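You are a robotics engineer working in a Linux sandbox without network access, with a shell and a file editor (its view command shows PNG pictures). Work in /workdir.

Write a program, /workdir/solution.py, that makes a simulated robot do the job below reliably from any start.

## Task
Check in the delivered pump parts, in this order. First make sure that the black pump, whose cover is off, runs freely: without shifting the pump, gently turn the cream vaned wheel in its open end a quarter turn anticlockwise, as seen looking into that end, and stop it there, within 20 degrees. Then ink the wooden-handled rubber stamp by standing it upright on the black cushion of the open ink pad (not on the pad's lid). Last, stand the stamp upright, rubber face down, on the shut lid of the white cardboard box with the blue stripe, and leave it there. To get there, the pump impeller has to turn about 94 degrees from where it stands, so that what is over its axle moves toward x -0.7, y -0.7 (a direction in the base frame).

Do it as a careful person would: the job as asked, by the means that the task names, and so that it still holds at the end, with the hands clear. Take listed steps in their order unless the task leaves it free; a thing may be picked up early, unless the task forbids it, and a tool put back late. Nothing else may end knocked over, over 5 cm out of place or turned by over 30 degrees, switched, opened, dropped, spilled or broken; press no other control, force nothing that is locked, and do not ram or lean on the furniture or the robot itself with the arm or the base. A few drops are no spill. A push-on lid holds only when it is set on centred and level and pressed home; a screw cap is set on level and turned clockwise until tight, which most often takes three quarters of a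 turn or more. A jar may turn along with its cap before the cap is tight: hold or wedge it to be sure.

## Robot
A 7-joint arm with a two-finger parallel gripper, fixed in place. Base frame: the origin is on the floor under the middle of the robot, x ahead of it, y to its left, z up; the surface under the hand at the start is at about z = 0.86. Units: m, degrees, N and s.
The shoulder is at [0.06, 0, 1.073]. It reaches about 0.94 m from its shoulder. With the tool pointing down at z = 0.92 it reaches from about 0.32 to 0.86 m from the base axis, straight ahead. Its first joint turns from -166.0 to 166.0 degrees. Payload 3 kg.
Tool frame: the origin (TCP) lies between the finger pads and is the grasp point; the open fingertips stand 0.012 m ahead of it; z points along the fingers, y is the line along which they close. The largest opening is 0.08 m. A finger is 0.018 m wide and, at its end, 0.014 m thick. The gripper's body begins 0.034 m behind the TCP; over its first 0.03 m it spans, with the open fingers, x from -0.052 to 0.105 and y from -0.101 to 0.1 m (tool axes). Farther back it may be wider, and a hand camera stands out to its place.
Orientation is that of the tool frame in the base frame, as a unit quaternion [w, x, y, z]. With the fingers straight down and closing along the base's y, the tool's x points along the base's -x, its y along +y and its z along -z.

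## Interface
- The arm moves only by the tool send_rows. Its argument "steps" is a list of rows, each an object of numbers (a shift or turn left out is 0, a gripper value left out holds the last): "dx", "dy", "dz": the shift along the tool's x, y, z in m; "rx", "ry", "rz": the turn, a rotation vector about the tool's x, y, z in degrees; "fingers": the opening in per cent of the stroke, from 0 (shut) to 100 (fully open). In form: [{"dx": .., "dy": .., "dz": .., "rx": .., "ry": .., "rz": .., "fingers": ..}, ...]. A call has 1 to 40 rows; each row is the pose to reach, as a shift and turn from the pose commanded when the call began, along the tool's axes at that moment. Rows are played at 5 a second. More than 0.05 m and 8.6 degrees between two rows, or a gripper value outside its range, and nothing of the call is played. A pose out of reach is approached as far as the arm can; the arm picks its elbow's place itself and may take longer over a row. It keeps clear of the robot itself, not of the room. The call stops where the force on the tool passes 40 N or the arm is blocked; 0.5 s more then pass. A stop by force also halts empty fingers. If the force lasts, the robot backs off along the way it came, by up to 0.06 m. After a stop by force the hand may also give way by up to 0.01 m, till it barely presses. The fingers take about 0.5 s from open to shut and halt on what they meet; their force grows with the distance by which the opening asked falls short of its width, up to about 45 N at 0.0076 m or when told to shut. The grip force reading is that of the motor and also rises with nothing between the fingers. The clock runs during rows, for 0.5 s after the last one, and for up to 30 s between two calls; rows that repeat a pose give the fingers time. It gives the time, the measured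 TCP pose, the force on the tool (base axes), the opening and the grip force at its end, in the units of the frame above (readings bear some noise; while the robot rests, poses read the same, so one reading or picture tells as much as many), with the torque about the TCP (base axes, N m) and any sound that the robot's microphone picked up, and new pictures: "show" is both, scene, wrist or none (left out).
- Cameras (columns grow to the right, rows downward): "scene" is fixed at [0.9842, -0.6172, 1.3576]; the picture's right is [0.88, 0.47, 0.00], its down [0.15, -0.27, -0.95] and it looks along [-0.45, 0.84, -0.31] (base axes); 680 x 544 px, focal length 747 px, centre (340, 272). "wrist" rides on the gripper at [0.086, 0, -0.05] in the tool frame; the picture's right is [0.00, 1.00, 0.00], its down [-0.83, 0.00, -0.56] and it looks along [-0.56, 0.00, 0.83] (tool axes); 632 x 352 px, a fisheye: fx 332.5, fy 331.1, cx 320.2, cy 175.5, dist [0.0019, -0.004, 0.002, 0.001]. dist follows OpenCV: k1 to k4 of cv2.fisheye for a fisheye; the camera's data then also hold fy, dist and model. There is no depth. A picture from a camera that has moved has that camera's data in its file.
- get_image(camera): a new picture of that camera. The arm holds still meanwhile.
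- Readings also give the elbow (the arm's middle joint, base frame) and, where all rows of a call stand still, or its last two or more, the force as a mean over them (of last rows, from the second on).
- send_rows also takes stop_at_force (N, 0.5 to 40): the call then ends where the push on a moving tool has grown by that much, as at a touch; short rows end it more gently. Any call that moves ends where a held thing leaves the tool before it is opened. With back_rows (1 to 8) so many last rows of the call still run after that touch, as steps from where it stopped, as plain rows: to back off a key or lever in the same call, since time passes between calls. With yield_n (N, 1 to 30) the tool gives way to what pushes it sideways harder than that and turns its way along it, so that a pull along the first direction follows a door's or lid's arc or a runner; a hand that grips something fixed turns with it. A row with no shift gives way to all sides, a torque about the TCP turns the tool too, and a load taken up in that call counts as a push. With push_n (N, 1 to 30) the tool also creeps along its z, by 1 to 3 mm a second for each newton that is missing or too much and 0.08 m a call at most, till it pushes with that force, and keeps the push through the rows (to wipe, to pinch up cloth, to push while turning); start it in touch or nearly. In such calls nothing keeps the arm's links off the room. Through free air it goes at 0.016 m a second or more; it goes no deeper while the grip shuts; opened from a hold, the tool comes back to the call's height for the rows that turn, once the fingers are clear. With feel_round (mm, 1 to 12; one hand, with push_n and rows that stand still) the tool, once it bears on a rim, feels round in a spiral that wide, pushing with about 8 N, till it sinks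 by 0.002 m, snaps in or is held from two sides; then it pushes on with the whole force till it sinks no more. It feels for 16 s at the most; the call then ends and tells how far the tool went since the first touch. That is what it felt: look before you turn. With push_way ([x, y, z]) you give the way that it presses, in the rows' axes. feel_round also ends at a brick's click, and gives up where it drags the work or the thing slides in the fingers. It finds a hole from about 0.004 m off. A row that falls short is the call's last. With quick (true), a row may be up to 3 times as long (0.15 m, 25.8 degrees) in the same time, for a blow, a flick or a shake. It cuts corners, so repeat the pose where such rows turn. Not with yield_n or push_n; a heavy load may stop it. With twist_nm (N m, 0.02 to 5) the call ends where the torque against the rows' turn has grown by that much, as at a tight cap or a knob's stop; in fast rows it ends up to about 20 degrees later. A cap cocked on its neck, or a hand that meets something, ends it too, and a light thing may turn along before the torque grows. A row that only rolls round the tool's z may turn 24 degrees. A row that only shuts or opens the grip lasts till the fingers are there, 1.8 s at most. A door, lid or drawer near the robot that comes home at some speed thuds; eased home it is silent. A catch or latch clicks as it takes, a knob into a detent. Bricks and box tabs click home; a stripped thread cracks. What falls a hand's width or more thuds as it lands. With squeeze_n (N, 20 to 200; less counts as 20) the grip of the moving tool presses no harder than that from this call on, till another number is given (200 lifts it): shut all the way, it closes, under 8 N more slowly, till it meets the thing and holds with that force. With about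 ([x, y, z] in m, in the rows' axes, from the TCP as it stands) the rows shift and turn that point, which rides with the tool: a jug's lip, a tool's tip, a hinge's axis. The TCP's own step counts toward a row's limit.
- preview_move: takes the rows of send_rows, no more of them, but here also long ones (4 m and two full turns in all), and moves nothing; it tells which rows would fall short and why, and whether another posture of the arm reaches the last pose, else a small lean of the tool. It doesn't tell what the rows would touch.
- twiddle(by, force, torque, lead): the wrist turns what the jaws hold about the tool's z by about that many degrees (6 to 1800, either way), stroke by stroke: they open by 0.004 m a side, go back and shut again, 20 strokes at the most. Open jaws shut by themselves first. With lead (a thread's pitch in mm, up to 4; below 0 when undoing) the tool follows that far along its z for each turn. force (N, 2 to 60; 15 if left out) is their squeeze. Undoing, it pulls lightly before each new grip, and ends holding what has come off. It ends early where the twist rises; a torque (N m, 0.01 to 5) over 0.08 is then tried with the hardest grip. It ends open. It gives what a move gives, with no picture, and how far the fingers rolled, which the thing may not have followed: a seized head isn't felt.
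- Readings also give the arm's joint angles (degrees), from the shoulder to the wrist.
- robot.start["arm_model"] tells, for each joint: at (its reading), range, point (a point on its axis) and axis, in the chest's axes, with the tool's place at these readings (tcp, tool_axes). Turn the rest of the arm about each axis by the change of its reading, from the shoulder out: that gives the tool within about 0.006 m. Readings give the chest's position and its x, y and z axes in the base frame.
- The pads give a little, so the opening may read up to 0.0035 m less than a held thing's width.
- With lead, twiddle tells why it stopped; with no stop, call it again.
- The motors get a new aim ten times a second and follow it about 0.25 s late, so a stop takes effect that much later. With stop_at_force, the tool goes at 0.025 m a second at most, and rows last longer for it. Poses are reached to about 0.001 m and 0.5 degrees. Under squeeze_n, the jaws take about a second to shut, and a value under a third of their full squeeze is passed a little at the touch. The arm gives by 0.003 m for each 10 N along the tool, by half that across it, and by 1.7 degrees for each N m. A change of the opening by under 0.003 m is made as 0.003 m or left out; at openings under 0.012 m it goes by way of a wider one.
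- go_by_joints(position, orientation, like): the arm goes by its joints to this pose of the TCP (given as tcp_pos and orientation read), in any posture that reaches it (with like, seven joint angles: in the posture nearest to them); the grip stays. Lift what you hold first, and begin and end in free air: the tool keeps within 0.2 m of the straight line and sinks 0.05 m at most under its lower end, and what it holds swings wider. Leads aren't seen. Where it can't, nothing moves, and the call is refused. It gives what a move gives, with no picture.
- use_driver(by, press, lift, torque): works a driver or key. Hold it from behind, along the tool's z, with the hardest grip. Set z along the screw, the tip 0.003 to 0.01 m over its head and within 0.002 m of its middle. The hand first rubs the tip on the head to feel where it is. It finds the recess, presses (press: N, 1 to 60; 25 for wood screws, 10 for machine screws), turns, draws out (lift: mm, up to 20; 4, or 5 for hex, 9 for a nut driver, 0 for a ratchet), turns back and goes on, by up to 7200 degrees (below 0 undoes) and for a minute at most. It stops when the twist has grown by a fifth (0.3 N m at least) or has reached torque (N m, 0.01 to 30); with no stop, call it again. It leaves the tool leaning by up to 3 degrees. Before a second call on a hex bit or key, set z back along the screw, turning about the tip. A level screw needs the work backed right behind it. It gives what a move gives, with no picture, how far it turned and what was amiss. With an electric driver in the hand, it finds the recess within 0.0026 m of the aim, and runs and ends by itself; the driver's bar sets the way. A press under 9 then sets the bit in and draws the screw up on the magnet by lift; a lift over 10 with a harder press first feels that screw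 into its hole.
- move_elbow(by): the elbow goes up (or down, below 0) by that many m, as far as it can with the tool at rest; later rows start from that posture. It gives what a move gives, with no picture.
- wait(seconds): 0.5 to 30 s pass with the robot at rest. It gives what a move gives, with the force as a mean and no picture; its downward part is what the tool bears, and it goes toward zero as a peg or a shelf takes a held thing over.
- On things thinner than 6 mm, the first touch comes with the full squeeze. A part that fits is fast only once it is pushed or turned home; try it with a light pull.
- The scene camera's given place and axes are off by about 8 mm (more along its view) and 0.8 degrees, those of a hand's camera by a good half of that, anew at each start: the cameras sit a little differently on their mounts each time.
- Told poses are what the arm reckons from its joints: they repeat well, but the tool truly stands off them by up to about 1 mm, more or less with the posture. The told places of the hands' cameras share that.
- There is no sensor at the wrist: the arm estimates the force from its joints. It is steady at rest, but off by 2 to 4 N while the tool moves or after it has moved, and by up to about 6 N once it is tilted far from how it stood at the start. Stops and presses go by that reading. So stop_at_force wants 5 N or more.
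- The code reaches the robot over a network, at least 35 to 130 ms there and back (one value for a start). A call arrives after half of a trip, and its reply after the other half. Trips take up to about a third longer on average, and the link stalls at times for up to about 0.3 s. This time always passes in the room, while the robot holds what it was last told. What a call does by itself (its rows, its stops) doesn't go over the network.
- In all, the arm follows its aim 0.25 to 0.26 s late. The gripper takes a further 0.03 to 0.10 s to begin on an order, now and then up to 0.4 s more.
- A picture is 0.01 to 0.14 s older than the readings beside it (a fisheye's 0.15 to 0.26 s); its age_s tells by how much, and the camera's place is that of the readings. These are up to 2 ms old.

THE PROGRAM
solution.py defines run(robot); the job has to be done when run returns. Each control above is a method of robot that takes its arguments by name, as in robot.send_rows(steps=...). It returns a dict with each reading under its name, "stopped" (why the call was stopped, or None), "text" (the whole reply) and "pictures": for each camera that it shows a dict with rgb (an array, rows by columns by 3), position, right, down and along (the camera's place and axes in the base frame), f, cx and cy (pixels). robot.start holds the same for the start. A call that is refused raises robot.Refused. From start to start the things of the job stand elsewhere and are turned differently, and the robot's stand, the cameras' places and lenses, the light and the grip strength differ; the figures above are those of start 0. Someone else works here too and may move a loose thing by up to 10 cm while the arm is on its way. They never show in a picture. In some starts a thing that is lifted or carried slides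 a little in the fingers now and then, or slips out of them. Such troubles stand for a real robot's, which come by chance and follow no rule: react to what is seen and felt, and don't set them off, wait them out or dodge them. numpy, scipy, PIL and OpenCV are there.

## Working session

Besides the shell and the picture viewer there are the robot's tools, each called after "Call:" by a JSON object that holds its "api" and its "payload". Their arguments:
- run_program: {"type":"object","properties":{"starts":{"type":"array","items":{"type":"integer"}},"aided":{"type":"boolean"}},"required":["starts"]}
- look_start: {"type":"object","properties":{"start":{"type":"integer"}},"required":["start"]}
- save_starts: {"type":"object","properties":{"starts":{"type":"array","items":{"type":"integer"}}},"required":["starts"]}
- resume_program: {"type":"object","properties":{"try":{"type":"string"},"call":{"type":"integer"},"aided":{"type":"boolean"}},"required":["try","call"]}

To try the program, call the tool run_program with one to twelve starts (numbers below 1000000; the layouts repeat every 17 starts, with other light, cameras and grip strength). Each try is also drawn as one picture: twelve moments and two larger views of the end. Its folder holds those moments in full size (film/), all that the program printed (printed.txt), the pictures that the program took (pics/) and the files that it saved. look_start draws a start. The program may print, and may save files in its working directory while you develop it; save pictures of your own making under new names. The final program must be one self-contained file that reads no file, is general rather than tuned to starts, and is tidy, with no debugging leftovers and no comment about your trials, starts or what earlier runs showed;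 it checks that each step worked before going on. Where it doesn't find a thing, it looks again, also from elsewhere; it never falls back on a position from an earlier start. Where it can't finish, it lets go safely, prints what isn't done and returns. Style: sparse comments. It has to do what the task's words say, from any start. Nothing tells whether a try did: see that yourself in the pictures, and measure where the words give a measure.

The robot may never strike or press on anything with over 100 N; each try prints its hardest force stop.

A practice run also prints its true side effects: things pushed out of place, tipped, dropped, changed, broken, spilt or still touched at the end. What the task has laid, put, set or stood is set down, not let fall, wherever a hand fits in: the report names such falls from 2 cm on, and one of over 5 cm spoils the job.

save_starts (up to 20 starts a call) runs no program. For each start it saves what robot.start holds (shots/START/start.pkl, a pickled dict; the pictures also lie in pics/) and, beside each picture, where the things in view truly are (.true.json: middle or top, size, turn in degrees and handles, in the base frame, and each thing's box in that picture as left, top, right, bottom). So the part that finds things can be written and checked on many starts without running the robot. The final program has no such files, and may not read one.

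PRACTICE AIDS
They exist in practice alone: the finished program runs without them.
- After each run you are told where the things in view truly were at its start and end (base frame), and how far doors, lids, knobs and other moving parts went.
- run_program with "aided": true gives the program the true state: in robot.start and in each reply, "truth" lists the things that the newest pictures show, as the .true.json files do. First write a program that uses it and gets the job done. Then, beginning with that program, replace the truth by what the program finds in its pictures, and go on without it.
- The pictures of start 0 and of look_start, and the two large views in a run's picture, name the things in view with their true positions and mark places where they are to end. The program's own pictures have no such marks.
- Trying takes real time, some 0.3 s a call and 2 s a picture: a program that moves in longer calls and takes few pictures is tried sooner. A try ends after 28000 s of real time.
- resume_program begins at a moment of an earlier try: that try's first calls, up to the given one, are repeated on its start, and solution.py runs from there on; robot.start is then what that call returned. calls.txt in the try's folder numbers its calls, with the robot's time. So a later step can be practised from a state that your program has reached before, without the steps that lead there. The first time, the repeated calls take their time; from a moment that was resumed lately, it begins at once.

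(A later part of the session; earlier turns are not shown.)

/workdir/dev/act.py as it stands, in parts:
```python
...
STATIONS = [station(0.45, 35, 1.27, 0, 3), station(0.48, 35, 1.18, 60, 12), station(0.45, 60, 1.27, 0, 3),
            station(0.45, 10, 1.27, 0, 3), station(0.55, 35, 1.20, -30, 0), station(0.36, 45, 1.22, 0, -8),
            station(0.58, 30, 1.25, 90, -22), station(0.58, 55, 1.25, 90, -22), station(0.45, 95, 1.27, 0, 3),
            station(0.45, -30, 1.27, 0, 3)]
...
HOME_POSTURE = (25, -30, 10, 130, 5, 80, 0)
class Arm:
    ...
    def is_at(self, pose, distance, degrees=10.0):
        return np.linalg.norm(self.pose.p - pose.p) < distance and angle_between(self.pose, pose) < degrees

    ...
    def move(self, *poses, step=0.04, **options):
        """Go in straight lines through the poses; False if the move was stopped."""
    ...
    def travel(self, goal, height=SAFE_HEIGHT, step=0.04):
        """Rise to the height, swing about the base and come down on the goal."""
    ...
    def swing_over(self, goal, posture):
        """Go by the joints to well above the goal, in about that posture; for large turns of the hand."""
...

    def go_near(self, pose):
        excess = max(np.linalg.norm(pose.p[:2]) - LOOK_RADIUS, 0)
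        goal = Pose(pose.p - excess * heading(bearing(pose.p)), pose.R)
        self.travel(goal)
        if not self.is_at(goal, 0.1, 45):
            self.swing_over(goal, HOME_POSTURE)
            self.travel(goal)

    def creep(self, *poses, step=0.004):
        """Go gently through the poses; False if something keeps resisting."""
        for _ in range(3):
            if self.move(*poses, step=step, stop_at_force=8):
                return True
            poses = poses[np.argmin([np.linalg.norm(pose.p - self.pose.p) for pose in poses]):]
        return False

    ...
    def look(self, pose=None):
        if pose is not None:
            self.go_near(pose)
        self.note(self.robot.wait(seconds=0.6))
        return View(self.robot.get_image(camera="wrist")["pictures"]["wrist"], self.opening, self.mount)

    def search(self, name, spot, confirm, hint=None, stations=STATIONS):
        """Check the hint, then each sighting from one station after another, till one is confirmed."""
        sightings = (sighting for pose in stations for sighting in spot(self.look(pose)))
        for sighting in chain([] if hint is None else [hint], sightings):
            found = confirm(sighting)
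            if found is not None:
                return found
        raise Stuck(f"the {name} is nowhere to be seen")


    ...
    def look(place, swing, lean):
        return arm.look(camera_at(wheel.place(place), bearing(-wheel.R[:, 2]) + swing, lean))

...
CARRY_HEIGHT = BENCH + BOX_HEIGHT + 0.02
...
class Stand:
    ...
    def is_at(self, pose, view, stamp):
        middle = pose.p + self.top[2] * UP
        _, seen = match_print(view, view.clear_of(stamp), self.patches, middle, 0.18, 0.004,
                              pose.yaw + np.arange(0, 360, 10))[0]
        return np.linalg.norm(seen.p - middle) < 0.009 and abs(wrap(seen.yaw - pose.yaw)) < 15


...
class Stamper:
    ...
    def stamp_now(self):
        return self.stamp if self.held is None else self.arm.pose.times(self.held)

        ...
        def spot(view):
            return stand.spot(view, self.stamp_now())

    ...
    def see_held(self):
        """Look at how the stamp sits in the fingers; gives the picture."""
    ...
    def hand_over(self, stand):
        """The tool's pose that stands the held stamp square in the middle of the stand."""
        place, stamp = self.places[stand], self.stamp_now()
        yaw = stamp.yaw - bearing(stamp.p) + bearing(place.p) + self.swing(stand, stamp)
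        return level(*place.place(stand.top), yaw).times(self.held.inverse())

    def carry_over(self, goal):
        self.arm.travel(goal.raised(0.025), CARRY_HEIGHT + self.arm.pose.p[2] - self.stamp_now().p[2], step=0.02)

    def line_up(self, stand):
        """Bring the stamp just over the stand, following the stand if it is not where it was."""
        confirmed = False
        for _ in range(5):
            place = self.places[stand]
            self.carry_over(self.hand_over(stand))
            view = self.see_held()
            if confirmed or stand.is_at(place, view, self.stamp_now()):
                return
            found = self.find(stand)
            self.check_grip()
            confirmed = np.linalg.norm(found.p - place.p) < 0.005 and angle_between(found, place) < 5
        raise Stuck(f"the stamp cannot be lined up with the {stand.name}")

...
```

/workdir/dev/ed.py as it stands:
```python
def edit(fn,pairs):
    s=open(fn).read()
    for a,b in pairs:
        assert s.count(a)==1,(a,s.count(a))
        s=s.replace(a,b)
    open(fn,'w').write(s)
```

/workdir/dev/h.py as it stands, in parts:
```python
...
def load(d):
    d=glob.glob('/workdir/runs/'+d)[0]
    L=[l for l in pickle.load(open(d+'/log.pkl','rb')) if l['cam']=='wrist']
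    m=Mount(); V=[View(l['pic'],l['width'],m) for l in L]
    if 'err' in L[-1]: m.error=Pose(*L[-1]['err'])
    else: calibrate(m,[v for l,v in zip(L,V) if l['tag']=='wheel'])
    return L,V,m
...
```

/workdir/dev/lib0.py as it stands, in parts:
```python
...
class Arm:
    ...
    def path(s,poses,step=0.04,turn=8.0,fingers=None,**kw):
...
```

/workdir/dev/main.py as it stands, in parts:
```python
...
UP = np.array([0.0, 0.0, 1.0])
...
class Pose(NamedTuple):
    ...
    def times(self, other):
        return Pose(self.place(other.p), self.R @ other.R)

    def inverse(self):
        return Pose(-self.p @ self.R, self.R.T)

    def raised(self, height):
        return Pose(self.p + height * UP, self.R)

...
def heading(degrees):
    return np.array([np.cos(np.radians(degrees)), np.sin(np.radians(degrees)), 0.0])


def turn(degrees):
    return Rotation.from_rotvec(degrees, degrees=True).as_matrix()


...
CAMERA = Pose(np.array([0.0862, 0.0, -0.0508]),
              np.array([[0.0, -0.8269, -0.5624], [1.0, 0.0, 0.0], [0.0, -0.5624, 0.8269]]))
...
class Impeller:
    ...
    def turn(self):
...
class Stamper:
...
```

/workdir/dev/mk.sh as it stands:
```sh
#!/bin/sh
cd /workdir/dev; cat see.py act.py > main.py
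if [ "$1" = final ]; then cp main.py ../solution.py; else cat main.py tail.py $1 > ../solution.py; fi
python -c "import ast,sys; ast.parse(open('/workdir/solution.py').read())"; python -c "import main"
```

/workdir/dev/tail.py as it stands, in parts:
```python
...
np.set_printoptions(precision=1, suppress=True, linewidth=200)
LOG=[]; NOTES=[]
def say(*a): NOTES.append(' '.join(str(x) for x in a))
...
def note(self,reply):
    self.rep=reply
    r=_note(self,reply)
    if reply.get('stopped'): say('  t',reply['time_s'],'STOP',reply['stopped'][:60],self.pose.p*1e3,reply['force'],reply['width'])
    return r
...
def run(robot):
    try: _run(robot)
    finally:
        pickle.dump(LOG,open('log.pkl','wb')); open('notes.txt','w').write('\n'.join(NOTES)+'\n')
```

```bash
cd /workdir/runs; for d in 021_start43 022_start48; do echo $d; awk '$2>155 && $2<200' $d/calls.txt | tr '\n' ';'; echo; python - $d <<'E'
import sys,glob,json,numpy as np
sys.path.insert(0,'/workdir/dev')
from main import *
np.set_printoptions(precision=3,suppress=True)
for f in sorted(glob.glob(sys.argv[1]+'/pics/*wrist.json'))[30:35]:
    j=json.load(open(f)); R=np.column_stack([j[k] for k in('right','down','along')])
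    t=Pose(np.array(j['position']),R).times(CAMERA.inverse()); print(f[-14:],t.p,'z axis',t.R[:,2])
E
done; ls 021_start43 021_start43/film
```

```text
021_start43
97 156.4 s send_rows;98 157.6 s wait;99 157.8 s get_image;100 161.2 s send_rows;101 162.4 s wait;102 162.5 s get_image;103 164.1 s send_rows;104 168.7 s send_rows;105 169.9 s wait;106 170.0 s get_image;107 171.8 s send_rows;108 172.9 s send_rows;109 173.9 s send_rows;110 174.8 s send_rows;111 179.2 s go_by_joints;112 180.4 s send_rows;113 181.7 s wait;114 181.8 s get_image;115 185.1 s send_rows;116 186.3 s wait;117 186.4 s get_image;118 189.0 s send_rows;119 191.5 s send_rows;120 192.9 s send_rows;121 194.5 s send_rows;122 195.9 s send_rows;123 198.3 s send_rows;124 199.6 s wait;125 199.7 s get_image;
126_wrist.json [0.519 0.174 0.922] z axis [ 0.003  0.001 -1.   ]
131_wrist.json [0.54  0.443 0.986] z axis [-0.002  0.004 -1.   ]
140_wrist.json [0.514 0.487 1.115] z axis [ 0.005  0.004 -1.   ]
143_wrist.json [0.531 0.521 0.989] z axis [-0.006  0.004 -1.   ]
153_wrist.json [0.513 0.509 1.119] z axis [ 0.004 -0.001 -1.   ]
022_start48
100 156.8 s send_rows;101 157.9 s wait;102 158.0 s get_image;103 159.6 s send_rows;104 163.2 s send_rows;105 164.3 s wait;106 164.4 s get_image;107 166.0 s send_rows;108 166.9 s send_rows;109 167.9 s send_rows;110 168.9 s send_rows;111 169.9 s send_rows;112 170.9 s send_rows;113 171.9 s send_rows;114 172.8 s send_rows;115 177.6 s go_by_joints;116 178.8 s send_rows;117 180.0 s wait;118 180.1 s get_image;119 183.5 s send_rows;120 184.7 s wait;121 184.7 s get_image;122 187.3 s send_rows;123 189.2 s send_rows;124 190.6 s send_rows;125 192.2 s send_rows;126 193.6 s send_rows;127 195.2 s send_rows;128 196.4 s wait;129 196.5 s get_image;
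125_wrist.json [0.522 0.239 0.923] z axis [ 0.001 -0.005 -1.   ]
130_wrist.json [0.538 0.444 0.988] z axis [ 0.007 -0.003 -1.   ]
143_wrist.json [0.515 0.486 1.114] z axis [-0.003  0.006 -1.   ]
147_wrist.json [0.535 0.523 0.987] z axis [-0.041 -0.042 -0.998]
156_wrist.json [0.513 0.506 1.121] z axis [-0.002  0.002 -1.   ]
021_start43:
calls.txt
film
film.png
pics
printed.txt
solution.py

021_start43/film:
00_0s.png
01_17s.png
02_27s.png
03_46s.png
04_65s.png
05_81s.png
06_94s.png
07_113s.png
08_138s.png
09_169s.png
10_189s.png
11_211s.png
```

```bash
cd /workdir; cat > solution.py <<'E'
def run(robot):
    print(robot.start["text"][:900])
    r = robot.send_rows(steps=[{"dz": -0.02}, {"dz": -0.04}, {"dz": -0.06}])
    print(r["text"][:900])
    robot.get_image(camera="scene")
E
```

```text
(no output)
```

Call:
{"api": "resume_program", "payload": {"try": "021_start43", "call": 104}}

```text
start 43: the program ran to its end; ended at 170 s after 2 calls; force stops 0; side effects: stamp is still touched; picture: runs/024_start43/film.png
truly, at the start (base frame, m): pump impeller middle [0.208, 0.584, 0.918], turned to -3.9 degrees (shut 0.0, open 360.0); rubber stamp middle [0.478, 0.406, 0.899], turned 157.0 degrees; ink pad top [0.517, 0.174, 0.874], turned -109.0 degrees; taper plug box lid middle [0.531, 0.522, 0.914], turned to -0.0 degrees (shut 0.0, open 150.0); small wing nut middle [0.245, 0.587, 0.954], turned 45.0 degrees; small wing nut middle [0.2, 0.541, 0.945], turned 45.0 degrees; small wing nut middle [0.251, 0.593, 0.89], turned 45.0 degrees; small wing nut middle [0.206, 0.548, 0.881], turned 45.0 degrees; lock washer box lid middle [0.427, 0.567, 0.903], turned to -0.0 degrees (shut 0.0, open 150.0); water pump middle [0.151, 0.641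, 0.912], turned 45.0 degrees; lock washer box middle [0.429, 0.569, 0.881], turned -55.0 degrees; cap screw box lid middle [0.479, 0.601, 0.915], turned to -0.0 degrees (shut 0.0, open 150.0); cap screw box middle [0.477, 0.599, 0.887], turned -48.0 degrees; taper plug box middle [0.529, 0.521, 0.887], turned -46.0 degrees; screw bag middle [0.448, 0.755, 0.871], turned -45.0 degrees; rusty cup brush middle [0.534, 0.673, 0.898], turned -155.0 degrees
truly, at the end (base frame, m): pump impeller middle [0.208, 0.584, 0.918], turned to 89.5 degrees (shut 0.0, open 360.0); rubber stamp middle [0.541, 0.443, 1.009], turned 120.0 degrees; ink pad top [0.517, 0.174, 0.874], turned -109.0 degrees; taper plug box lid middle [0.531, 0.522, 0.914], turned to -0.0 degrees (shut 0.0, open 150.0); taper plug box middle [0.529, 0.521, 0.887], turned -46.0 degrees; cap screw box lid middle [0.479, 0.601, 0.915], turned to -0.0 degrees (shut 0.0, open 150.0); lock washer box lid middle [0.427, 0.567, 0.903], turned to -0.0 degrees (shut 0.0, open 150.0); clamp arm middle [0.669, 0.566, 0.894], turned to -0.0 degrees (shut 0.0, open 90.0); cap screw box middle [0.477, 0.599, 0.887], turned -48.0 degrees; lock washer box middle [0.429, 0.569, 0.881], turned -55.0 degrees; clamp lever middle [0.664, 0.565, 0.869], turned to -0.0 degrees (shut 0.0, open 40.0); old file handle middle [0.653, 0.618, 0.878], turned -44.0 degrees; stripping disc middle [0.602, 0.64, 0.905], turned -46.0 degrees; rusty cup brush middle [0.534, 0.673, 0.898], turned -155.0 degrees; toggle clamp middle [0.71, 0.596, 0.882], turned -56.0 degrees; pellet bag middle [0.799, 0.504, 0.885], turned -45.0 degrees
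truly, parts that move: pump impeller turns from 0 (shut) to 360 (open) degrees: -3.9 at the start, -3.9 to 89.8 on the way, 89.5 at the end; taper plug box lid turns from 0 (shut) to 150 (open) degrees: -0 at the start, -0 to -0 on the way, -0 at the end; lock washer box lid turns from 0 (shut) to 150 (open) degrees: -0 at the start, -0 to -0 on the way, -0 at the end; cap screw box lid turns from 0 (shut) to 150 (open) degrees: -0 at the start, -0 to -0 on the way, -0 at the end; clamp arm turns from 0 (shut) to 90 (open) degrees: -0 at the start, -0 to -0 on the way, -0 at the end; clamp lever turns from 0 (shut) to 40 (open) degrees: -0 at the start, -0 to -0 on the way, -0 at the end
time_s: 168.7
tcp_pos: [0.54, 0.4433, 0.9865]
orientation: [0.0, -0.574, 0.819, 0.002]
force: [1.6, 0.4, -0.8]
moment: [0.03, 0.2, -0.08]
width: 0.0264
gripper_force: 25.3
joint angles: [163.6, -68.3, -91.9, 95.3, -68.3, 86.1, 7.8]
elbow: [0.366, -0.0039, 1.1881]
out of reach, approached as far as the arm can: row 19 (row 19: joint 1 at its end (1 is at the shoulder); short by 0.005 m and 1.0 degrees)
joints allow a turn about the tool's z of: [110.0, -210.0]
chest position: [0.0001, 0.0001, 1.0731]
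chest axes: [[1.0, -0.0001, 0.0], [0.0001, 1.0, 0.0], [0.0, 0.0, 1.0]]
time_s: 169.7
tcp_pos: [0.5414, 0.4419, 1.017]
orientation: [0.0, -0.571, 0.821, 0.003]
force: [-0.4, 1.2, -0.1]
moment: [0.01, 0.09, -0.15]
width: 0.0262
gripper_force: 25.3
joint angles: [163.7, -67.2, -89.4, 93.4, -66.9, 89.0, 7.4]
elbow: [0.362, -0.0021, 1.197]
out of reach, approached as far as the arm can: row 2 (row 2: joint 1 at its end (1 is at the shoulder); short by 0.01 m and 0.0 degrees)
joints allow a turn about the tool's z of: [110.0, -210.0]
chest position: [-0.0001, 0.0001, 1.0731]
chest axes: [[1.0, 0.0, 0.0001], [0.0, 1.0, 0.0], [-0.0001, 0.0, 1.0]]
```

```bash
cd /workdir/dev; ./mk.sh final; ls -d ../runs/* | tail -2
```

```text
../runs/023_start48
../runs/024_start43
```

```bash
cd /workdir/dev && python - <<'E'
from ed import edit
edit('act.py',[
('''        sightings = (sighting for pose in stations for sighting in spot(self.look(pose)))
''','''        self.untwist()
        sightings = (sighting for pose in stations for sighting in spot(self.look(pose)))
'''),
('''    def go_near(self, pose):''','''    def untwist(self):
        """Rows let the first and third joints wind up against each other, toward their ends."""
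        if abs(self.posture[2]) > 30:
            self.swing_over(STATIONS[0], HOME_POSTURE)

    def go_near(self, pose):'''),
('''            if self.move(*poses, step=step, stop_at_force=8):
                return True
''','''            if self.move(*poses, step=step, stop_at_force=8):
                return self.is_at(poses[-1], 0.005)
'''),
('''"""Go gently through the poses; False if something keeps resisting."""''','''"""Go gently through the poses; False if something keeps resisting or they are out of reach."""'''),
('''        self.arm.travel(goal.raised(0.025), CARRY_HEIGHT + self.arm.pose.p[2] - self.stamp_now().p[2], step=0.02)
''','''        self.arm.travel(goal.raised(0.025), CARRY_HEIGHT + self.arm.pose.p[2] - self.stamp_now().p[2], step=0.02)
        return self.arm.is_at(goal.raised(0.025), 0.008)
'''),
('''            self.carry_over(self.hand_over(stand))
            view = self.see_held()
            if confirmed or stand.is_at(place, view, self.stamp_now()):
''','''            arrived = self.carry_over(self.hand_over(stand))
            view = self.see_held()
            if arrived and (confirmed or stand.is_at(place, view, self.stamp_now())):
'''),
])
edit('tail.py',[
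("    if reply.get('stopped'):","    if 'out of reach' in reply.get('text',''): say('  t',reply['time_s'],'SHORT',reply['text'].split('out of reach')[1][:130].replace('\\n',' '))\n    if reply.get('stopped'):"),
("    self.rep=reply\n","    self.rep=reply; QS.append(reply['joint angles'])\n"),
("LOG=[]; NOTES=[]","LOG=[]; NOTES=[]; QS=[]"),
("        pickle.dump(LOG","        say('QMIN',np.min(QS,axis=0),'QMAX',np.max(QS,axis=0))\n        pickle.dump(LOG"),
])
E
./mk.sh; grep -c . ../solution.py; cd ../runs; python - <<'E'
import glob,pickle,numpy as np
for d in sorted(glob.glob('01[12]_*')+glob.glob('023_*')):
    L=pickle.load(open(d+'/log.pkl','rb')); q=np.array([l['q'] for l in L])
    print(d,'q1',q[:,0].min().round(),q[:,0].max().round(),'q3',q[:,2].min().round(),q[:,2].max().round(),'first',q[0].round())
E
```

```text
913
011_start10 q1 57.0 101.0 q3 -62.0 -22.0 first [ 68. -31. -26. 132.  -4.  68. -50.]
011_start11 q1 80.0 164.0 q3 -127.0 -29.0 first [ 80. -35. -36. 132. -12.  69. -43.]
011_start12 q1 54.0 102.0 q3 -53.0 -12.0 first [ 70. -32. -29. 132.  -6.  69. -49.]
011_start7 q1 40.0 76.0 q3 -14.0 8.0 first [ 44. -28.  -7. 132.   7.  69. -60.]
011_start8 q1 52.0 81.0 q3 -40.0 -1.0 first [ 52. -28. -14. 132.   3.  69. -56.]
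011_start9 q1 70.0 102.0 q3 -70.0 -25.0 first [ 70. -32. -28. 132.  -6.  68. -49.]
012_start13 q1 42.0 81.0 q3 -34.0 -1.0 first [ 55. -28. -16. 132.   2.  68. -56.]
012_start15 q1 46.0 77.0 q3 -27.0 8.0 first [ 46. -27.  -8. 132.   7.  69. -59.]
012_start16 q1 36.0 73.0 q3 -21.0 12.0 first [ 41. -27.  -5. 132.   8.  69. -61.]
012_start18 q1 47.0 81.0 q3 -23.0 4.0 first [ 53. -28. -15. 132.   3.  68. -56.]
012_start20 q1 30.0 81.0 q3 -31.0 -0.0 first [ 52. -28. -14. 132.   4.  69. -56.]
012_start21 q1 64.0 114.0 q3 -62.0 -28.0 first [ 80. -35. -36. 132. -11.  70. -44.]
012_start22 q1 44.0 142.0 q3 -108.0 -2.0 first [ 81. -36. -37. 132. -12.  70. -43.]
012_start31 q1 63.0 93.0 q3 -59.0 -16.0 first [ 64. -30. -24. 132.  -2.  69. -52.]
023_start43 q1 62.0 98.0 q3 -76.0 -17.0 first [ 65. -30. -24. 132.  -3.  68. -51.]
023_start48 q1 68.0 106.0 q3 -79.0 -22.0 first [ 68. -31. -26. 132.  -4.  69. -50.]
```

Call:
{"api": "run_program", "payload": {"starts": [43,48,51], "aided": true}}

```text
start 43: the program ran to its end; ended at 203 s after 122 calls; force stops 0; side effects: none; picture: runs/025_start43/film.png
truly, at the start (base frame, m): pump impeller middle [0.208, 0.584, 0.918], turned to -3.9 degrees (shut 0.0, open 360.0); rubber stamp middle [0.478, 0.406, 0.899], turned 157.0 degrees; ink pad top [0.517, 0.174, 0.874], turned -109.0 degrees; taper plug box lid middle [0.531, 0.522, 0.914], turned to -0.0 degrees (shut 0.0, open 150.0); small wing nut middle [0.245, 0.587, 0.954], turned 45.0 degrees; small wing nut middle [0.2, 0.541, 0.945], turned 45.0 degrees; small wing nut middle [0.251, 0.593, 0.89], turned 45.0 degrees; small wing nut middle [0.206, 0.548, 0.881], turned 45.0 degrees; lock washer box lid middle [0.427, 0.567, 0.903], turned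 to -0.0 degrees (shut 0.0, open 150.0); water pump middle [0.151, 0.641, 0.912], turned 45.0 degrees; lock washer box middle [0.429, 0.569, 0.881], turned -55.0 degrees; cap screw box lid middle [0.479, 0.601, 0.915], turned to -0.0 degrees (shut 0.0, open 150.0); cap screw box middle [0.477, 0.599, 0.887], turned -48.0 degrees; taper plug box middle [0.529, 0.521, 0.887], turned -46.0 degrees; screw bag middle [0.448, 0.755, 0.871], turned -45.0 degrees; rusty cup brush middle [0.534, 0.673, 0.898], turned -155.0 degrees
truly, at the end (base frame, m): pump impeller middle [0.208, 0.584, 0.918], turned to 91.8 degrees (shut 0.0, open 360.0); rubber stamp middle [0.532, 0.521, 0.954], turned 134.0 degrees; ink pad top [0.517, 0.174, 0.874], turned -109.0 degrees; taper plug box lid middle [0.531, 0.522, 0.914], turned to -0.0 degrees (shut 0.0, open 150.0); cap screw box lid middle [0.479, 0.601, 0.915], turned to -0.0 degrees (shut 0.0, open 150.0); taper plug box middle [0.529, 0.521, 0.887], turned -46.0 degrees; lock washer box lid middle [0.427, 0.567, 0.903], turned to -0.0 degrees (shut 0.0, open 150.0); cap screw box middle [0.477, 0.599, 0.887], turned -48.0 degrees; lock washer box middle [0.429, 0.569, 0.881], turned -55.0 degrees; clamp arm middle [0.669, 0.566, 0.894], turned to -0.0 degrees (shut 0.0, open 90.0); rusty cup brush middle [0.534, 0.673, 0.898], turned -155.0 degrees; stripping disc middle [0.602, 0.64, 0.905], turned -46.0 degrees; clamp lever middle [0.664, 0.565, 0.869], turned to -0.0 degrees (shut 0.0, open 40.0); old file handle middle [0.653, 0.618, 0.878], turned -44.0 degrees; toggle clamp middle [0.71, 0.596, 0.882], turned -56.0 degrees; small wing nut middle [0.245, 0.587, 0.954], turned 45.0 degrees
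truly, parts that move: pump impeller turns from 0 (shut) to 360 (open) degrees: -3.9 at the start, -3.9 to 91.8 on the way, 91.8 at the end; taper plug box lid turns from 0 (shut) to 150 (open) degrees: -0 at the start, -0 to -0 on the way, -0 at the end; lock washer box lid turns from 0 (shut) to 150 (open) degrees: -0 at the start, -0 to -0 on the way, -0 at the end; cap screw box lid turns from 0 (shut) to 150 (open) degrees: -0 at the start, -0 to -0 on the way, -0 at the end; clamp arm turns from 0 (shut) to 90 (open) degrees: -0 at the start, -0 to -0 on the way, -0 at the end; clamp lever turns from 0 (shut) to 40 (open) degrees: -0 at the start, -0 to -0 on the way, -0 at the end; button slides from 0 (shut) to 2 (open) mm: -0 at the start, -0 to -0 on the way, -0 at the end
The wheel runs freely and has turned by 96 degrees.
The stamp stands on the ink pad.
The stamp stands on the box.

start 48: the program ran to its end; ended at 193 s after 122 calls; force stops 0; side effects: none; picture: runs/025_start48/film.png
truly, at the start (base frame, m): pump impeller middle [0.208, 0.584, 0.918], turned to -3.9 degrees (shut 0.0, open 360.0); rubber stamp middle [0.487, 0.415, 0.899], turned 67.0 degrees; ink pad top [0.518, 0.239, 0.874], turned 162.0 degrees; taper plug box lid middle [0.531, 0.523, 0.914], turned to -0.0 degrees (shut 0.0, open 150.0); small wing nut middle [0.199, 0.541, 0.945], turned 45.0 degrees; small wing nut middle [0.245, 0.587, 0.954], turned 45.0 degrees; small wing nut middle [0.206, 0.548, 0.881], turned 45.0 degrees; small wing nut middle [0.251, 0.593, 0.89], turned 45.0 degrees; lock washer box lid middle [0.427, 0.567, 0.903], turned to -0.0 degrees (shut 0.0, open 150.0); lock washer box middle [0.429, 0.569, 0.881],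 turned -55.0 degrees; cap screw box lid middle [0.479, 0.601, 0.915], turned to -0.0 degrees (shut 0.0, open 150.0); water pump middle [0.151, 0.641, 0.912], turned 45.0 degrees; taper plug box middle [0.529, 0.521, 0.887], turned -46.0 degrees; cap screw box middle [0.477, 0.6, 0.887], turned -48.0 degrees; ink pad middle [0.507, 0.205, 0.868], turned 162.0 degrees
truly, at the end (base frame, m): pump impeller middle [0.208, 0.584, 0.918], turned to 90.3 degrees (shut 0.0, open 360.0); rubber stamp middle [0.533, 0.522, 0.954], turned -47.0 degrees; ink pad top [0.518, 0.239, 0.874], turned 162.0 degrees; taper plug box lid middle [0.531, 0.523, 0.914], turned to -0.0 degrees (shut 0.0, open 150.0); cap screw box lid middle [0.479, 0.601, 0.915], turned to -0.0 degrees (shut 0.0, open 150.0); taper plug box middle [0.529, 0.521, 0.887], turned -46.0 degrees; lock washer box lid middle [0.427, 0.567, 0.903], turned to -0.0 degrees (shut 0.0, open 150.0); cap screw box middle [0.477, 0.6, 0.887], turned -48.0 degrees; lock washer box middle [0.429, 0.569, 0.881], turned -55.0 degrees; clamp arm middle [0.669, 0.567, 0.894], turned to -0.0 degrees (shut 0.0, open 90.0); rusty cup brush middle [0.534, 0.674, 0.898], turned -155.0 degrees; stripping disc middle [0.601, 0.641, 0.905], turned -46.0 degrees; clamp lever middle [0.664, 0.565, 0.869], turned to -0.0 degrees (shut 0.0, open 40.0); old file handle middle [0.653, 0.618, 0.878], turned -44.0 degrees; toggle clamp middle [0.71, 0.596, 0.882], turned -55.0 degrees; small wing nut middle [0.245, 0.587, 0.954], turned 45.0 degrees
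truly, parts that move: pump impeller turns from 0 (shut) to 360 (open) degrees: -3.9 at the start, -3.9 to 90.3 on the way, 90.3 at the end; taper plug box lid turns from 0 (shut) to 150 (open) degrees: -0 at the start, -0 to -0 on the way, -0 at the end; lock washer box lid turns from 0 (shut) to 150 (open) degrees: -0 at the start, -0 to -0 on the way, -0 at the end; cap screw box lid turns from 0 (shut) to 150 (open) degrees: -0 at the start, -0 to -0 on the way, -0 at the end; clamp arm turns from 0 (shut) to 90 (open) degrees: -0 at the start, -0 to -0 on the way, -0 at the end; clamp lever turns from 0 (shut) to 40 (open) degrees: -0 at the start, -0 to -0 on the way, -0 at the end; button slides from 0 (shut) to 2 (open) mm: -0 at the start, -0 to -0 on the way, -0 at the end
The wheel runs freely and has turned by 93 degrees.
The stamp stands on the ink pad.
The stamp stands on the box.

start 51: the program ran to its end; ended at 197 s after 122 calls; force stops 0; side effects: none; picture: runs/025_start51/film.png
truly, at the start (base frame, m): pump impeller middle [0.244, 0.62, 0.918], turned to -3.9 degrees (shut 0.0, open 360.0); rubber stamp middle [0.687, 0.357, 0.899], turned -144.0 degrees; ink pad top [0.623, 0.185, 0.874], turned -176.0 degrees; taper plug box lid middle [0.566, 0.558, 0.914], turned to -0.0 degrees (shut 0.0, open 150.0); small wing nut middle [0.235, 0.577, 0.945], turned 45.0 degrees; small wing nut middle [0.28, 0.622, 0.954], turned 45.0 degrees; small wing nut middle [0.241, 0.583, 0.881], turned 45.0 degrees; small wing nut middle [0.287, 0.628, 0.89], turned 45.0 degrees; lock washer box lid middle [0.463, 0.603, 0.903], turned to -0.0 degrees (shut 0.0, open 150.0); water pump middle [0.187, 0.676, 0.912], turned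 45.0 degrees; lock washer box middle [0.464, 0.604, 0.881], turned -55.0 degrees; cap screw box lid middle [0.514, 0.636, 0.915], turned to -0.0 degrees (shut 0.0, open 150.0)
truly, at the end (base frame, m): pump impeller middle [0.244, 0.62, 0.918], turned to 91.2 degrees (shut 0.0, open 360.0); rubber stamp middle [0.567, 0.555, 0.954], turned 135.0 degrees; ink pad top [0.623, 0.185, 0.874], turned -176.0 degrees; taper plug box lid middle [0.566, 0.558, 0.914], turned to -0.0 degrees (shut 0.0, open 150.0); cap screw box lid middle [0.514, 0.636, 0.915], turned to -0.0 degrees (shut 0.0, open 150.0); taper plug box middle [0.565, 0.556, 0.887], turned -46.0 degrees; lock washer box lid middle [0.463, 0.603, 0.903], turned to -0.0 degrees (shut 0.0, open 150.0); cap screw box middle [0.513, 0.635, 0.887], turned -48.0 degrees; lock washer box middle [0.464, 0.604, 0.881], turned -55.0 degrees; clamp arm middle [0.704, 0.602, 0.894], turned to -0.0 degrees (shut 0.0, open 90.0); rusty cup brush middle [0.569, 0.709, 0.898], turned -155.0 degrees; stripping disc middle [0.637, 0.676, 0.905], turned -46.0 degrees; clamp lever middle [0.699, 0.6, 0.869], turned to -0.0 degrees (shut 0.0, open 40.0); old file handle middle [0.689, 0.653, 0.878], turned -44.0 degrees; toggle clamp middle [0.746, 0.631, 0.882], turned -56.0 degrees; small wing nut middle [0.28, 0.622, 0.954], turned 45.0 degrees
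truly, parts that move: pump impeller turns from 0 (shut) to 360 (open) degrees: -3.9 at the start, -3.9 to 91.3 on the way, 91.2 at the end; taper plug box lid turns from 0 (shut) to 150 (open) degrees: -0 at the start, -0 to -0 on the way, -0 at the end; lock washer box lid turns from 0 (shut) to 150 (open) degrees: -0 at the start, -0 to -0 on the way, -0 at the end; cap screw box lid turns from 0 (shut) to 150 (open) degrees: -0 at the start, -0 to -0 on the way, -0 at the end; clamp arm turns from 0 (shut) to 90 (open) degrees: -0 at the start, -0 to -0 on the way, -0 at the end; clamp lever turns from 0 (shut) to 40 (open) degrees: -0 at the start, -0 to -0 on the way, -0 at the end; button slides from 0 (shut) to 2 (open) mm: -0 at the start, -0 to -0 on the way, -0 at the end; parts scale tare button slides from 0 (shut) to 2 (open) mm: -0 at the start, -0 to -0 on the way, -0 at the end
The wheel runs freely and has turned by 94 degrees.
The stamp stands on the ink pad.
The stamp stands on the box.
```

```bash
cd /workdir/dev; ./mk.sh final; cd ../runs; for d in 025_*; do echo $d; grep -E "SHORT|QMIN|STOP" $d/notes.txt | cut -c1-190; grep -c go_by_joints $d/calls.txt; grep "^look" $d/notes.txt | sed -E 's/.*q \[ *([-0-9]+) +([-0-9]+) +([-0-9]+).*/\1,\3/' | tr '\n' ' '; echo; done
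```

```text
025_start43
  t 123.0 STOP stopped in row 7: the force on the tool changed by as much a [520.3 173.9 921.2] [0.0, 0.9, -0.7] 0.0254
  t 182.0 STOP stopped in row 10: the force on the tool changed by as much  [532.2 522.2 962.3] [0.9, 2.0, -2.3] 0.0252
QMIN [   3.5  -32.   -32.8   76.6  -12.9   32.8 -110.5] QMAX [ 95.5  34.7  25.5 138.8  36.5  88.9  65.4]
1
65,-24 84,-20 85,-21 88,-18 84,-17 93,-24 92,-22 92,-21 94,-24 92,-22 93,-22 93,-22 73,-24 73,-33 19,15 19,25 17,26 11,21 4,12 20,25 21,24 8,12 10,11 14,4 10,6 10,10 15,4 32,18 16,5 16,5 32,20 36,15 29,22 32,18 
025_start48
  t 118.9 STOP stopped in row 6: the force on the tool changed by as much a [519.7 237.4 922.1] [-0.6, 0.1, 3.1] 0.0262
  t 173.9 STOP stopped in row 8: the force on the tool changed by as much a [534.6 523.3 962.7] [1.0, 0.1, 2.3] 0.0266
QMIN [   6.3  -33.8  -38.7   76.5  -15.6   32.  -111.4] QMAX [ 99.   35.7  26.9 138.6  38.5  89.6  59.2]
1
68,-26 87,-28 89,-26 94,-23 94,-27 97,-29 98,-29 98,-28 98,-28 96,-26 99,-28 99,-29 78,-27 78,-39 18,16 19,26 16,27 10,21 6,16 20,26 21,24 13,14 14,13 16,8 13,10 12,15 15,10 31,20 15,12 15,12 36,15 36,16 28,24 31,20 
025_start51
  t 121.0 STOP stopped in row 8: the force on the tool changed by as much a [626.8 184.3 922. ] [-1.2, -0.9, 2.5] 0.0268
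  t 179.7 STOP stopped in row 10: the force on the tool changed by as much  [570.2 557.1 962.1] [-1.8, -0.4, 1.7] 0.0259
QMIN [  -2.5  -35.5  -51.5   41.7  -17.    39.5 -116. ] QMAX [116.1  54.   27.4 138.5  48.   90.6  62.3]
1
81,-36 105,-49 97,-40 116,-49 106,-44 106,-47 105,-45 107,-45 108,-46 106,-44 107,-44 109,-46 19,15 30,24 18,16 17,17 10,24 8,23 -2,16 13,23 13,21 2,16 2,16 -1,17 -1,15 2,17 -1,18 30,25 1,18 -1,20 37,17 36,19 29,27 32,23 
```

```bash
cd /workdir/dev && cat > shift.py <<'E'

# ---- dev: offset each belief once, as if the thing had been moved after it was measured
RNG=[]; DONE=set()
def off(pose,spin,lo=0.05,hi=0.09):
    r=RNG[0]; d=r.uniform(lo,hi)*heading(r.uniform(0,360)); say('OFFSET',d*1e3)
    return Pose(pose.p+d,turn(r.uniform(-spin,spin)*UP)@pose.R)
_mw=measure_wheel
def measure_wheel(arm,w):
    if not RNG: RNG.append(np.random.default_rng(int(1e5*arm.robot.start['tcp_pos'][1]+abs(arm.robot.start['joint angles'][0])*10)))
    w=_mw(arm,w)
    if w is not None and 'w' not in DONE: DONE.add('w'); w=off(w,10,0.02,0.06)
    return w
_bt=Stamper.bring_to
def bring_to(self,stand):
    if 's' not in DONE: DONE.add('s'); self.stamp=off(self.stamp,40,0.02,0.09)
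    elif stand.name not in DONE: DONE.add(stand.name); self.places[stand]=off(self.places[stand],25,0.02,0.09)
    _bt(self,stand)
Stamper.bring_to=bring_to
E
./mk.sh shift.py
```

```text
(no output)
```

Call:
{"api": "run_program", "payload": {"starts": [1,2,4,14], "aided": true}}

```text
start 1: the program ran to its end; ended at 228 s after 145 calls; force stops 0; side effects: none; picture: runs/026_start1/film.png
truly, at the start (base frame, m): pump impeller middle [0.173, 0.62, 0.918], turned to -3.9 degrees (shut 0.0, open 360.0); rubber stamp middle [0.574, 0.33, 0.899], turned -81.0 degrees; ink pad top [0.374, 0.374, 0.874], turned -174.0 degrees; taper plug box lid middle [0.496, 0.558, 0.914], turned to -0.0 degrees (shut 0.0, open 150.0); ink pad middle [0.378, 0.338, 0.868], turned -174.0 degrees; pump head middle [0.664, 0.282, 0.886], turned -45.0 degrees
truly, at the end (base frame, m): pump impeller middle [0.173, 0.62, 0.918], turned to 91.1 degrees (shut 0.0, open 360.0); rubber stamp middle [0.493, 0.556, 0.954], turned -44.0 degrees; ink pad top [0.374, 0.374, 0.874], turned -174.0 degrees; taper plug box lid middle [0.496, 0.558, 0.914], turned to -0.0 degrees (shut 0.0, open 150.0); cap screw box lid middle [0.444, 0.636, 0.915], turned to -0.0 degrees (shut 0.0, open 150.0); taper plug box middle [0.494, 0.556, 0.887], turned -46.0 degrees; lock washer box lid middle [0.392, 0.603, 0.903], turned to -0.0 degrees (shut 0.0, open 150.0); cap screw box middle [0.442, 0.635, 0.887], turned -48.0 degrees; lock washer box middle [0.394, 0.604, 0.881], turned -55.0 degrees; clamp arm middle [0.634, 0.602, 0.894], turned to -0.0 degrees (shut 0.0, open 90.0); rusty cup brush middle [0.499, 0.709, 0.898], turned -155.0 degrees; stripping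 disc middle [0.566, 0.676, 0.905], turned -46.0 degrees; clamp lever middle [0.629, 0.6, 0.869], turned to -0.0 degrees (shut 0.0, open 40.0); old file handle middle [0.618, 0.653, 0.878], turned -44.0 degrees; ink pad middle [0.378, 0.338, 0.868], turned -174.0 degrees; toggle clamp middle [0.675, 0.631, 0.882], turned -56.0 degrees
truly, parts that move: pump impeller turns from 0 (shut) to 360 (open) degrees: -3.9 at the start, -3.9 to 91.2 on the way, 91.1 at the end; taper plug box lid turns from 0 (shut) to 150 (open) degrees: -0 at the start, -0 to -0 on the way, -0 at the end; lock washer box lid turns from 0 (shut) to 150 (open) degrees: -0 at the start, -0 to -0 on the way, -0 at the end; cap screw box lid turns from 0 (shut) to 150 (open) degrees: -0 at the start, -0 to -0 on the way, -0 at the end; clamp arm turns from 0 (shut) to 90 (open) degrees: -0 at the start, -0 to -0 on the way, -0 at the end; clamp lever turns from 0 (shut) to 40 (open) degrees: -0 at the start, -0 to -0 on the way, -0 at the end; button slides from 0 (shut) to 2 (open) mm: -0 at the start, -0 to -0 on the way, -0 at the end
Trying again: the wheel is not where it was.
The wheel runs freely and has turned by 94 degrees.
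The stamp stands on the ink pad.
The stamp stands on the box.

start 2: the program ran to its end; ended at 259 s after 173 calls; force stops 0; side effects: none; picture: runs/026_start2/film.png
truly, at the start (base frame, m): pump impeller middle [0.279, 0.584, 0.918], turned to -3.9 degrees (shut 0.0, open 360.0); rubber stamp middle [0.66, 0.272, 0.899], turned -107.0 degrees; ink pad top [0.461, 0.3, 0.874], turned 77.0 degrees; taper plug box lid middle [0.602, 0.522, 0.914], turned to -0.0 degrees (shut 0.0, open 150.0); small wing nut middle [0.27, 0.541, 0.945], turned 45.0 degrees; water pump middle [0.222, 0.641, 0.912], turned 45.0 degrees; small wing nut middle [0.316, 0.587, 0.954], turned 45.0 degrees; small wing nut middle [0.277, 0.548, 0.881], turned 45.0 degrees; small wing nut middle [0.322, 0.593, 0.89], turned 45.0 degrees
truly, at the end (base frame, m): pump impeller middle [0.279, 0.584, 0.918], turned to 89.5 degrees (shut 0.0, open 360.0); rubber stamp middle [0.601, 0.52, 0.954], turned -46.0 degrees; ink pad top [0.461, 0.3, 0.874], turned 77.0 degrees; taper plug box lid middle [0.602, 0.522, 0.914], turned to -0.0 degrees (shut 0.0, open 150.0); cap screw box lid middle [0.55, 0.601, 0.915], turned to -0.0 degrees (shut 0.0, open 150.0); taper plug box middle [0.6, 0.521, 0.887], turned -46.0 degrees; lock washer box lid middle [0.498, 0.567, 0.903], turned to -0.0 degrees (shut 0.0, open 150.0); cap screw box middle [0.548, 0.599, 0.887], turned -48.0 degrees; lock washer box middle [0.5, 0.569, 0.881], turned -55.0 degrees; clamp arm middle [0.74, 0.566, 0.894], turned to -0.0 degrees (shut 0.0, open 90.0); rusty cup brush middle [0.605, 0.673, 0.898], turned -155.0 degrees; stripping disc middle [0.672, 0.64, 0.905], turned -46.0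 degrees; clamp lever middle [0.735, 0.565, 0.869], turned to -0.0 degrees (shut 0.0, open 40.0); old file handle middle [0.724, 0.618, 0.878], turned -44.0 degrees; small wing nut middle [0.316, 0.587, 0.954], turned 45.0 degrees; toggle clamp middle [0.781, 0.596, 0.882], turned -56.0 degrees
truly, parts that move: pump impeller turns from 0 (shut) to 360 (open) degrees: -3.9 at the start, -3.9 to 90.2 on the way, 89.5 at the end; taper plug box lid turns from 0 (shut) to 150 (open) degrees: -0 at the start, -0 to -0 on the way, -0 at the end; lock washer box lid turns from 0 (shut) to 150 (open) degrees: -0 at the start, -0 to -0 on the way, -0 at the end; cap screw box lid turns from 0 (shut) to 150 (open) degrees: -0 at the start, -0 to -0 on the way, -0 at the end; clamp arm turns from 0 (shut) to 90 (open) degrees: -0 at the start, -0 to -0 on the way, -0 at the end; clamp lever turns from 0 (shut) to 40 (open) degrees: -0 at the start, -0 to -0 on the way, -0 at the end; button slides from 0 (shut) to 2 (open) mm: -0 at the start, -0 to -0 on the way, -0 at the end
Trying again: the wheel is not where it was.
The wheel runs freely and has turned by 94 degrees.
Trying again: the stamp is not where it was.
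The stamp stands on the ink pad.
The stamp stands on the box.

start 4: the program ran to its end; ended at 227 s after 149 calls; force stops 0; side effects: none; picture: runs/026_start4/film.png
truly, at the start (base frame, m): pump impeller middle [0.208, 0.584, 0.918], turned to -3.9 degrees (shut 0.0, open 360.0); rubber stamp middle [0.593, 0.366, 0.899], turned -33.0 degrees; ink pad top [0.392, 0.217, 0.874], turned 39.0 degrees; taper plug box lid middle [0.531, 0.523, 0.914], turned to -0.0 degrees (shut 0.0, open 150.0); ink pad middle [0.37, 0.245, 0.868], turned 39.0 degrees; pump head middle [0.699, 0.247, 0.886], turned -45.0 degrees
truly, at the end (base frame, m): pump impeller middle [0.208, 0.584, 0.918], turned to 93.4 degrees (shut 0.0, open 360.0); rubber stamp middle [0.531, 0.522, 0.954], turned 134.0 degrees; ink pad top [0.393, 0.217, 0.874], turned 39.0 degrees; taper plug box lid middle [0.531, 0.523, 0.914], turned to -0.0 degrees (shut 0.0, open 150.0); cap screw box lid middle [0.479, 0.601, 0.915], turned to -0.0 degrees (shut 0.0, open 150.0); taper plug box middle [0.529, 0.521, 0.887], turned -46.0 degrees; lock washer box lid middle [0.427, 0.567, 0.903], turned to -0.0 degrees (shut 0.0, open 150.0); cap screw box middle [0.477, 0.6, 0.887], turned -48.0 degrees; lock washer box middle [0.429, 0.569, 0.881], turned -55.0 degrees; clamp arm middle [0.669, 0.567, 0.894], turned to -0.0 degrees (shut 0.0, open 90.0); rusty cup brush middle [0.534, 0.674, 0.898], turned -155.0 degrees; stripping disc middle [0.601, 0.641, 0.905], turned -46.0 degrees; clamp lever middle [0.664, 0.565, 0.869], turned to -0.0 degrees (shut 0.0, open 40.0); old file handle middle [0.653, 0.618, 0.878], turned -44.0 degrees; small wing nut middle [0.245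, 0.587, 0.954], turned 45.0 degrees; toggle clamp middle [0.71, 0.596, 0.882], turned -55.0 degrees
truly, parts that move: pump impeller turns from 0 (shut) to 360 (open) degrees: -3.9 at the start, -3.9 to 93.4 on the way, 93.4 at the end; taper plug box lid turns from 0 (shut) to 150 (open) degrees: -0 at the start, -0 to -0 on the way, -0 at the end; lock washer box lid turns from 0 (shut) to 150 (open) degrees: -0 at the start, -0 to -0 on the way, -0 at the end; cap screw box lid turns from 0 (shut) to 150 (open) degrees: -0 at the start, -0 to -0 on the way, -0 at the end; clamp arm turns from 0 (shut) to 90 (open) degrees: -0 at the start, -0 to -0 on the way, -0 at the end; clamp lever turns from 0 (shut) to 40 (open) degrees: -0 at the start, -0 to -0 on the way, -0 at the end
Trying again: the wheel is not where it was.
The wheel runs freely and has turned by 96 degrees.
The stamp stands on the ink pad.
The stamp stands on the box.

start 14: the program ran to its end; ended at 223 s after 145 calls; force stops 0; side effects: none; picture: runs/026_start14/film.png
truly, at the start (base frame, m): pump impeller middle [0.208, 0.584, 0.918], turned to -3.9 degrees (shut 0.0, open 360.0); rubber stamp middle [0.487, 0.415, 0.899], turned 67.0 degrees; ink pad top [0.518, 0.239, 0.874], turned 162.0 degrees; taper plug box lid middle [0.531, 0.522, 0.914], turned to -0.0 degrees (shut 0.0, open 150.0); ink pad middle [0.507, 0.205, 0.868], turned 162.0 degrees; pump head middle [0.699, 0.246, 0.886], turned -45.0 degrees
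truly, at the end (base frame, m): pump impeller middle [0.208, 0.584, 0.918], turned to 89.9 degrees (shut 0.0, open 360.0); rubber stamp middle [0.53, 0.523, 0.954], turned -45.0 degrees; ink pad top [0.518, 0.239, 0.874], turned 162.0 degrees; taper plug box lid middle [0.531, 0.522, 0.914], turned to -0.0 degrees (shut 0.0, open 150.0); cap screw box lid middle [0.479, 0.601, 0.915], turned to -0.0 degrees (shut 0.0, open 150.0); taper plug box middle [0.529, 0.521, 0.887], turned -46.0 degrees; lock washer box lid middle [0.427, 0.567, 0.903], turned to -0.0 degrees (shut 0.0, open 150.0); cap screw box middle [0.477, 0.599, 0.887], turned -48.0 degrees; lock washer box middle [0.429, 0.569, 0.881], turned -55.0 degrees; clamp arm middle [0.669, 0.566, 0.894], turned to -0.0 degrees (shut 0.0, open 90.0); rusty cup brush middle [0.534, 0.673, 0.898], turned -155.0 degrees; stripping disc middle [0.602, 0.64, 0.905], turned -46.0 degrees; clamp lever middle [0.664, 0.565, 0.869], turned to -0.0 degrees (shut 0.0, open 40.0); old file handle middle [0.653, 0.618, 0.878], turned -44.0 degrees; small wing nut middle [0.245, 0.587, 0.954], turned 45.0 degrees; toggle clamp middle [0.71, 0.596, 0.882], turned -56.0 degrees
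truly, parts that move: pump impeller turns from 0 (shut) to 360 (open) degrees: -3.9 at the start, -3.9 to 90.3 on the way, 89.9 at the end; taper plug box lid turns from 0 (shut) to 150 (open) degrees: -0 at the start, -0 to -0 on the way, -0 at the end; lock washer box lid turns from 0 (shut) to 150 (open) degrees: -0 at the start, -0 to -0 on the way, -0 at the end; cap screw box lid turns from 0 (shut) to 150 (open) degrees: -0 at the start, -0 to -0 on the way, -0 at the end; clamp arm turns from 0 (shut) to 90 (open) degrees: -0 at the start, -0 to -0 on the way, -0 at the end; clamp lever turns from 0 (shut) to 40 (open) degrees: -0 at the start, -0 to -0 on the way, -0 at the end; button slides from 0 (shut) to 2 (open) mm: -0 at the start, -0 to -0 on the way, -0 at the end
Trying again: the wheel is not where it was.
The wheel runs freely and has turned by 92 degrees.
The stamp stands on the ink pad.
The stamp stands on the box.
```

```bash
cd /workdir/dev; ./mk.sh final; cd ../runs; for d in 026_*; do echo $d; grep -E "SHORT|QMIN|STOP|OFFSET" $d/notes.txt | cut -c1-150; done
```

```text
026_start1
OFFSET [30.6  7.8  0. ]
OFFSET [-59.  12.   0.]
  t 143.4 STOP stopped in row 8: the force on the tool changed by as much a [372.9 376.2 921.6] [-1.3, -0.1, -0.3] 0.0255
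OFFSET [-64.1 -19.1   0. ]
  t 208.2 STOP stopped in row 9: the force on the tool changed by as much a [494.  557.9 963.8] [-0.8, 1.6, 0.1] 0.0263
QMIN [  10.5  -37.5  -15.9   75.    -5.5   30.5 -102.1] QMAX [ 75.7  35.9  14.3 145.3  31.2  87.4  21.3]
026_start14
OFFSET [ 2.2 43.4  0. ]
OFFSET [ 10.1 -68.4   0. ]
  t 137.2 STOP stopped in row 5: the force on the tool changed by as much a [520.  236.  923.7] [-0.5, -0.3, 1.0] 0.026
OFFSET [-55.   -3.9   0. ]
  t 202.7 STOP stopped in row 6: the force on the tool changed by as much a [532.5 525.2 962.7] [0.0, 0.0, 1.9] 0.0252
QMIN [  15.9  -36.9  -22.3   73.1   -7.6   31.8 -106.7] QMAX [ 74.2  37.5   7.3 147.2  33.8  87.6  96.4]
026_start2
OFFSET [-14.5  20.3   0. ]
OFFSET [21.4 70.8  0. ]
OFFSET [43.9  6.8  0. ]
  t 172.3 STOP stopped in row 8: the force on the tool changed by as much a [460.6 300.1 921.7] [0.9, -0.4, 2.7] 0.0257
OFFSET [18.1 58.   0. ]
  t 222.7 SHORT , approached as far as the arm can: row 21 (row 21: the arm is stretched; short by 0.008 m and 1.0 degrees) joints allow a turn ab
  t 225.1 SHORT , approached as far as the arm can: row 1 (row 1: the arm is stretched; short by 0.01 m and 0.0 degrees) joints allow a turn about
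  t 225.9 SHORT , approached as far as the arm can: row 1 (row 1: the arm is stretched; short by 0.009 m and 0.0 degrees) joints allow a turn abou
  t 226.7 SHORT , approached as far as the arm can: row 1 (row 1: the arm is stretched; short by 0.01 m and 0.0 degrees) joints allow a turn about
  t 227.5 SHORT , approached as far as the arm can: row 1 (row 1: the arm is stretched; short by 0.009 m and 0.0 degrees) joints allow a turn abou
  t 240.8 STOP stopped in row 8: the force on the tool changed by as much a [601.3 520.4 962.7] [-0.1, 0.7, 2.4] 0.0259
QMIN [  14.3  -31.7  -30.8   22.9  -15.2   35.3 -116.9] QMAX [ 92.   68.2  22.7 139.7  39.7  89.4  91.1]
026_start4
OFFSET [ -5.8 -58.7   0. ]
OFFSET [-24.8  27.4   0. ]
  t 138.5 STOP stopped in row 6: the force on the tool changed by as much a [392.1 220.  919.1] [-1.0, -1.1, 3.5] 0.0229
OFFSET [35.1 49.2  0. ]
  t 206.9 STOP stopped in row 7: the force on the tool changed by as much a [530.8 522.  963.1] [-1.7, -1.0, 4.4] 0.0265
QMIN [   1.8  -43.9  -32.6   62.1  -17.8   31.5 -111.5] QMAX [101.1  47.1  33.8 155.5  39.   88.5  28.1]
```

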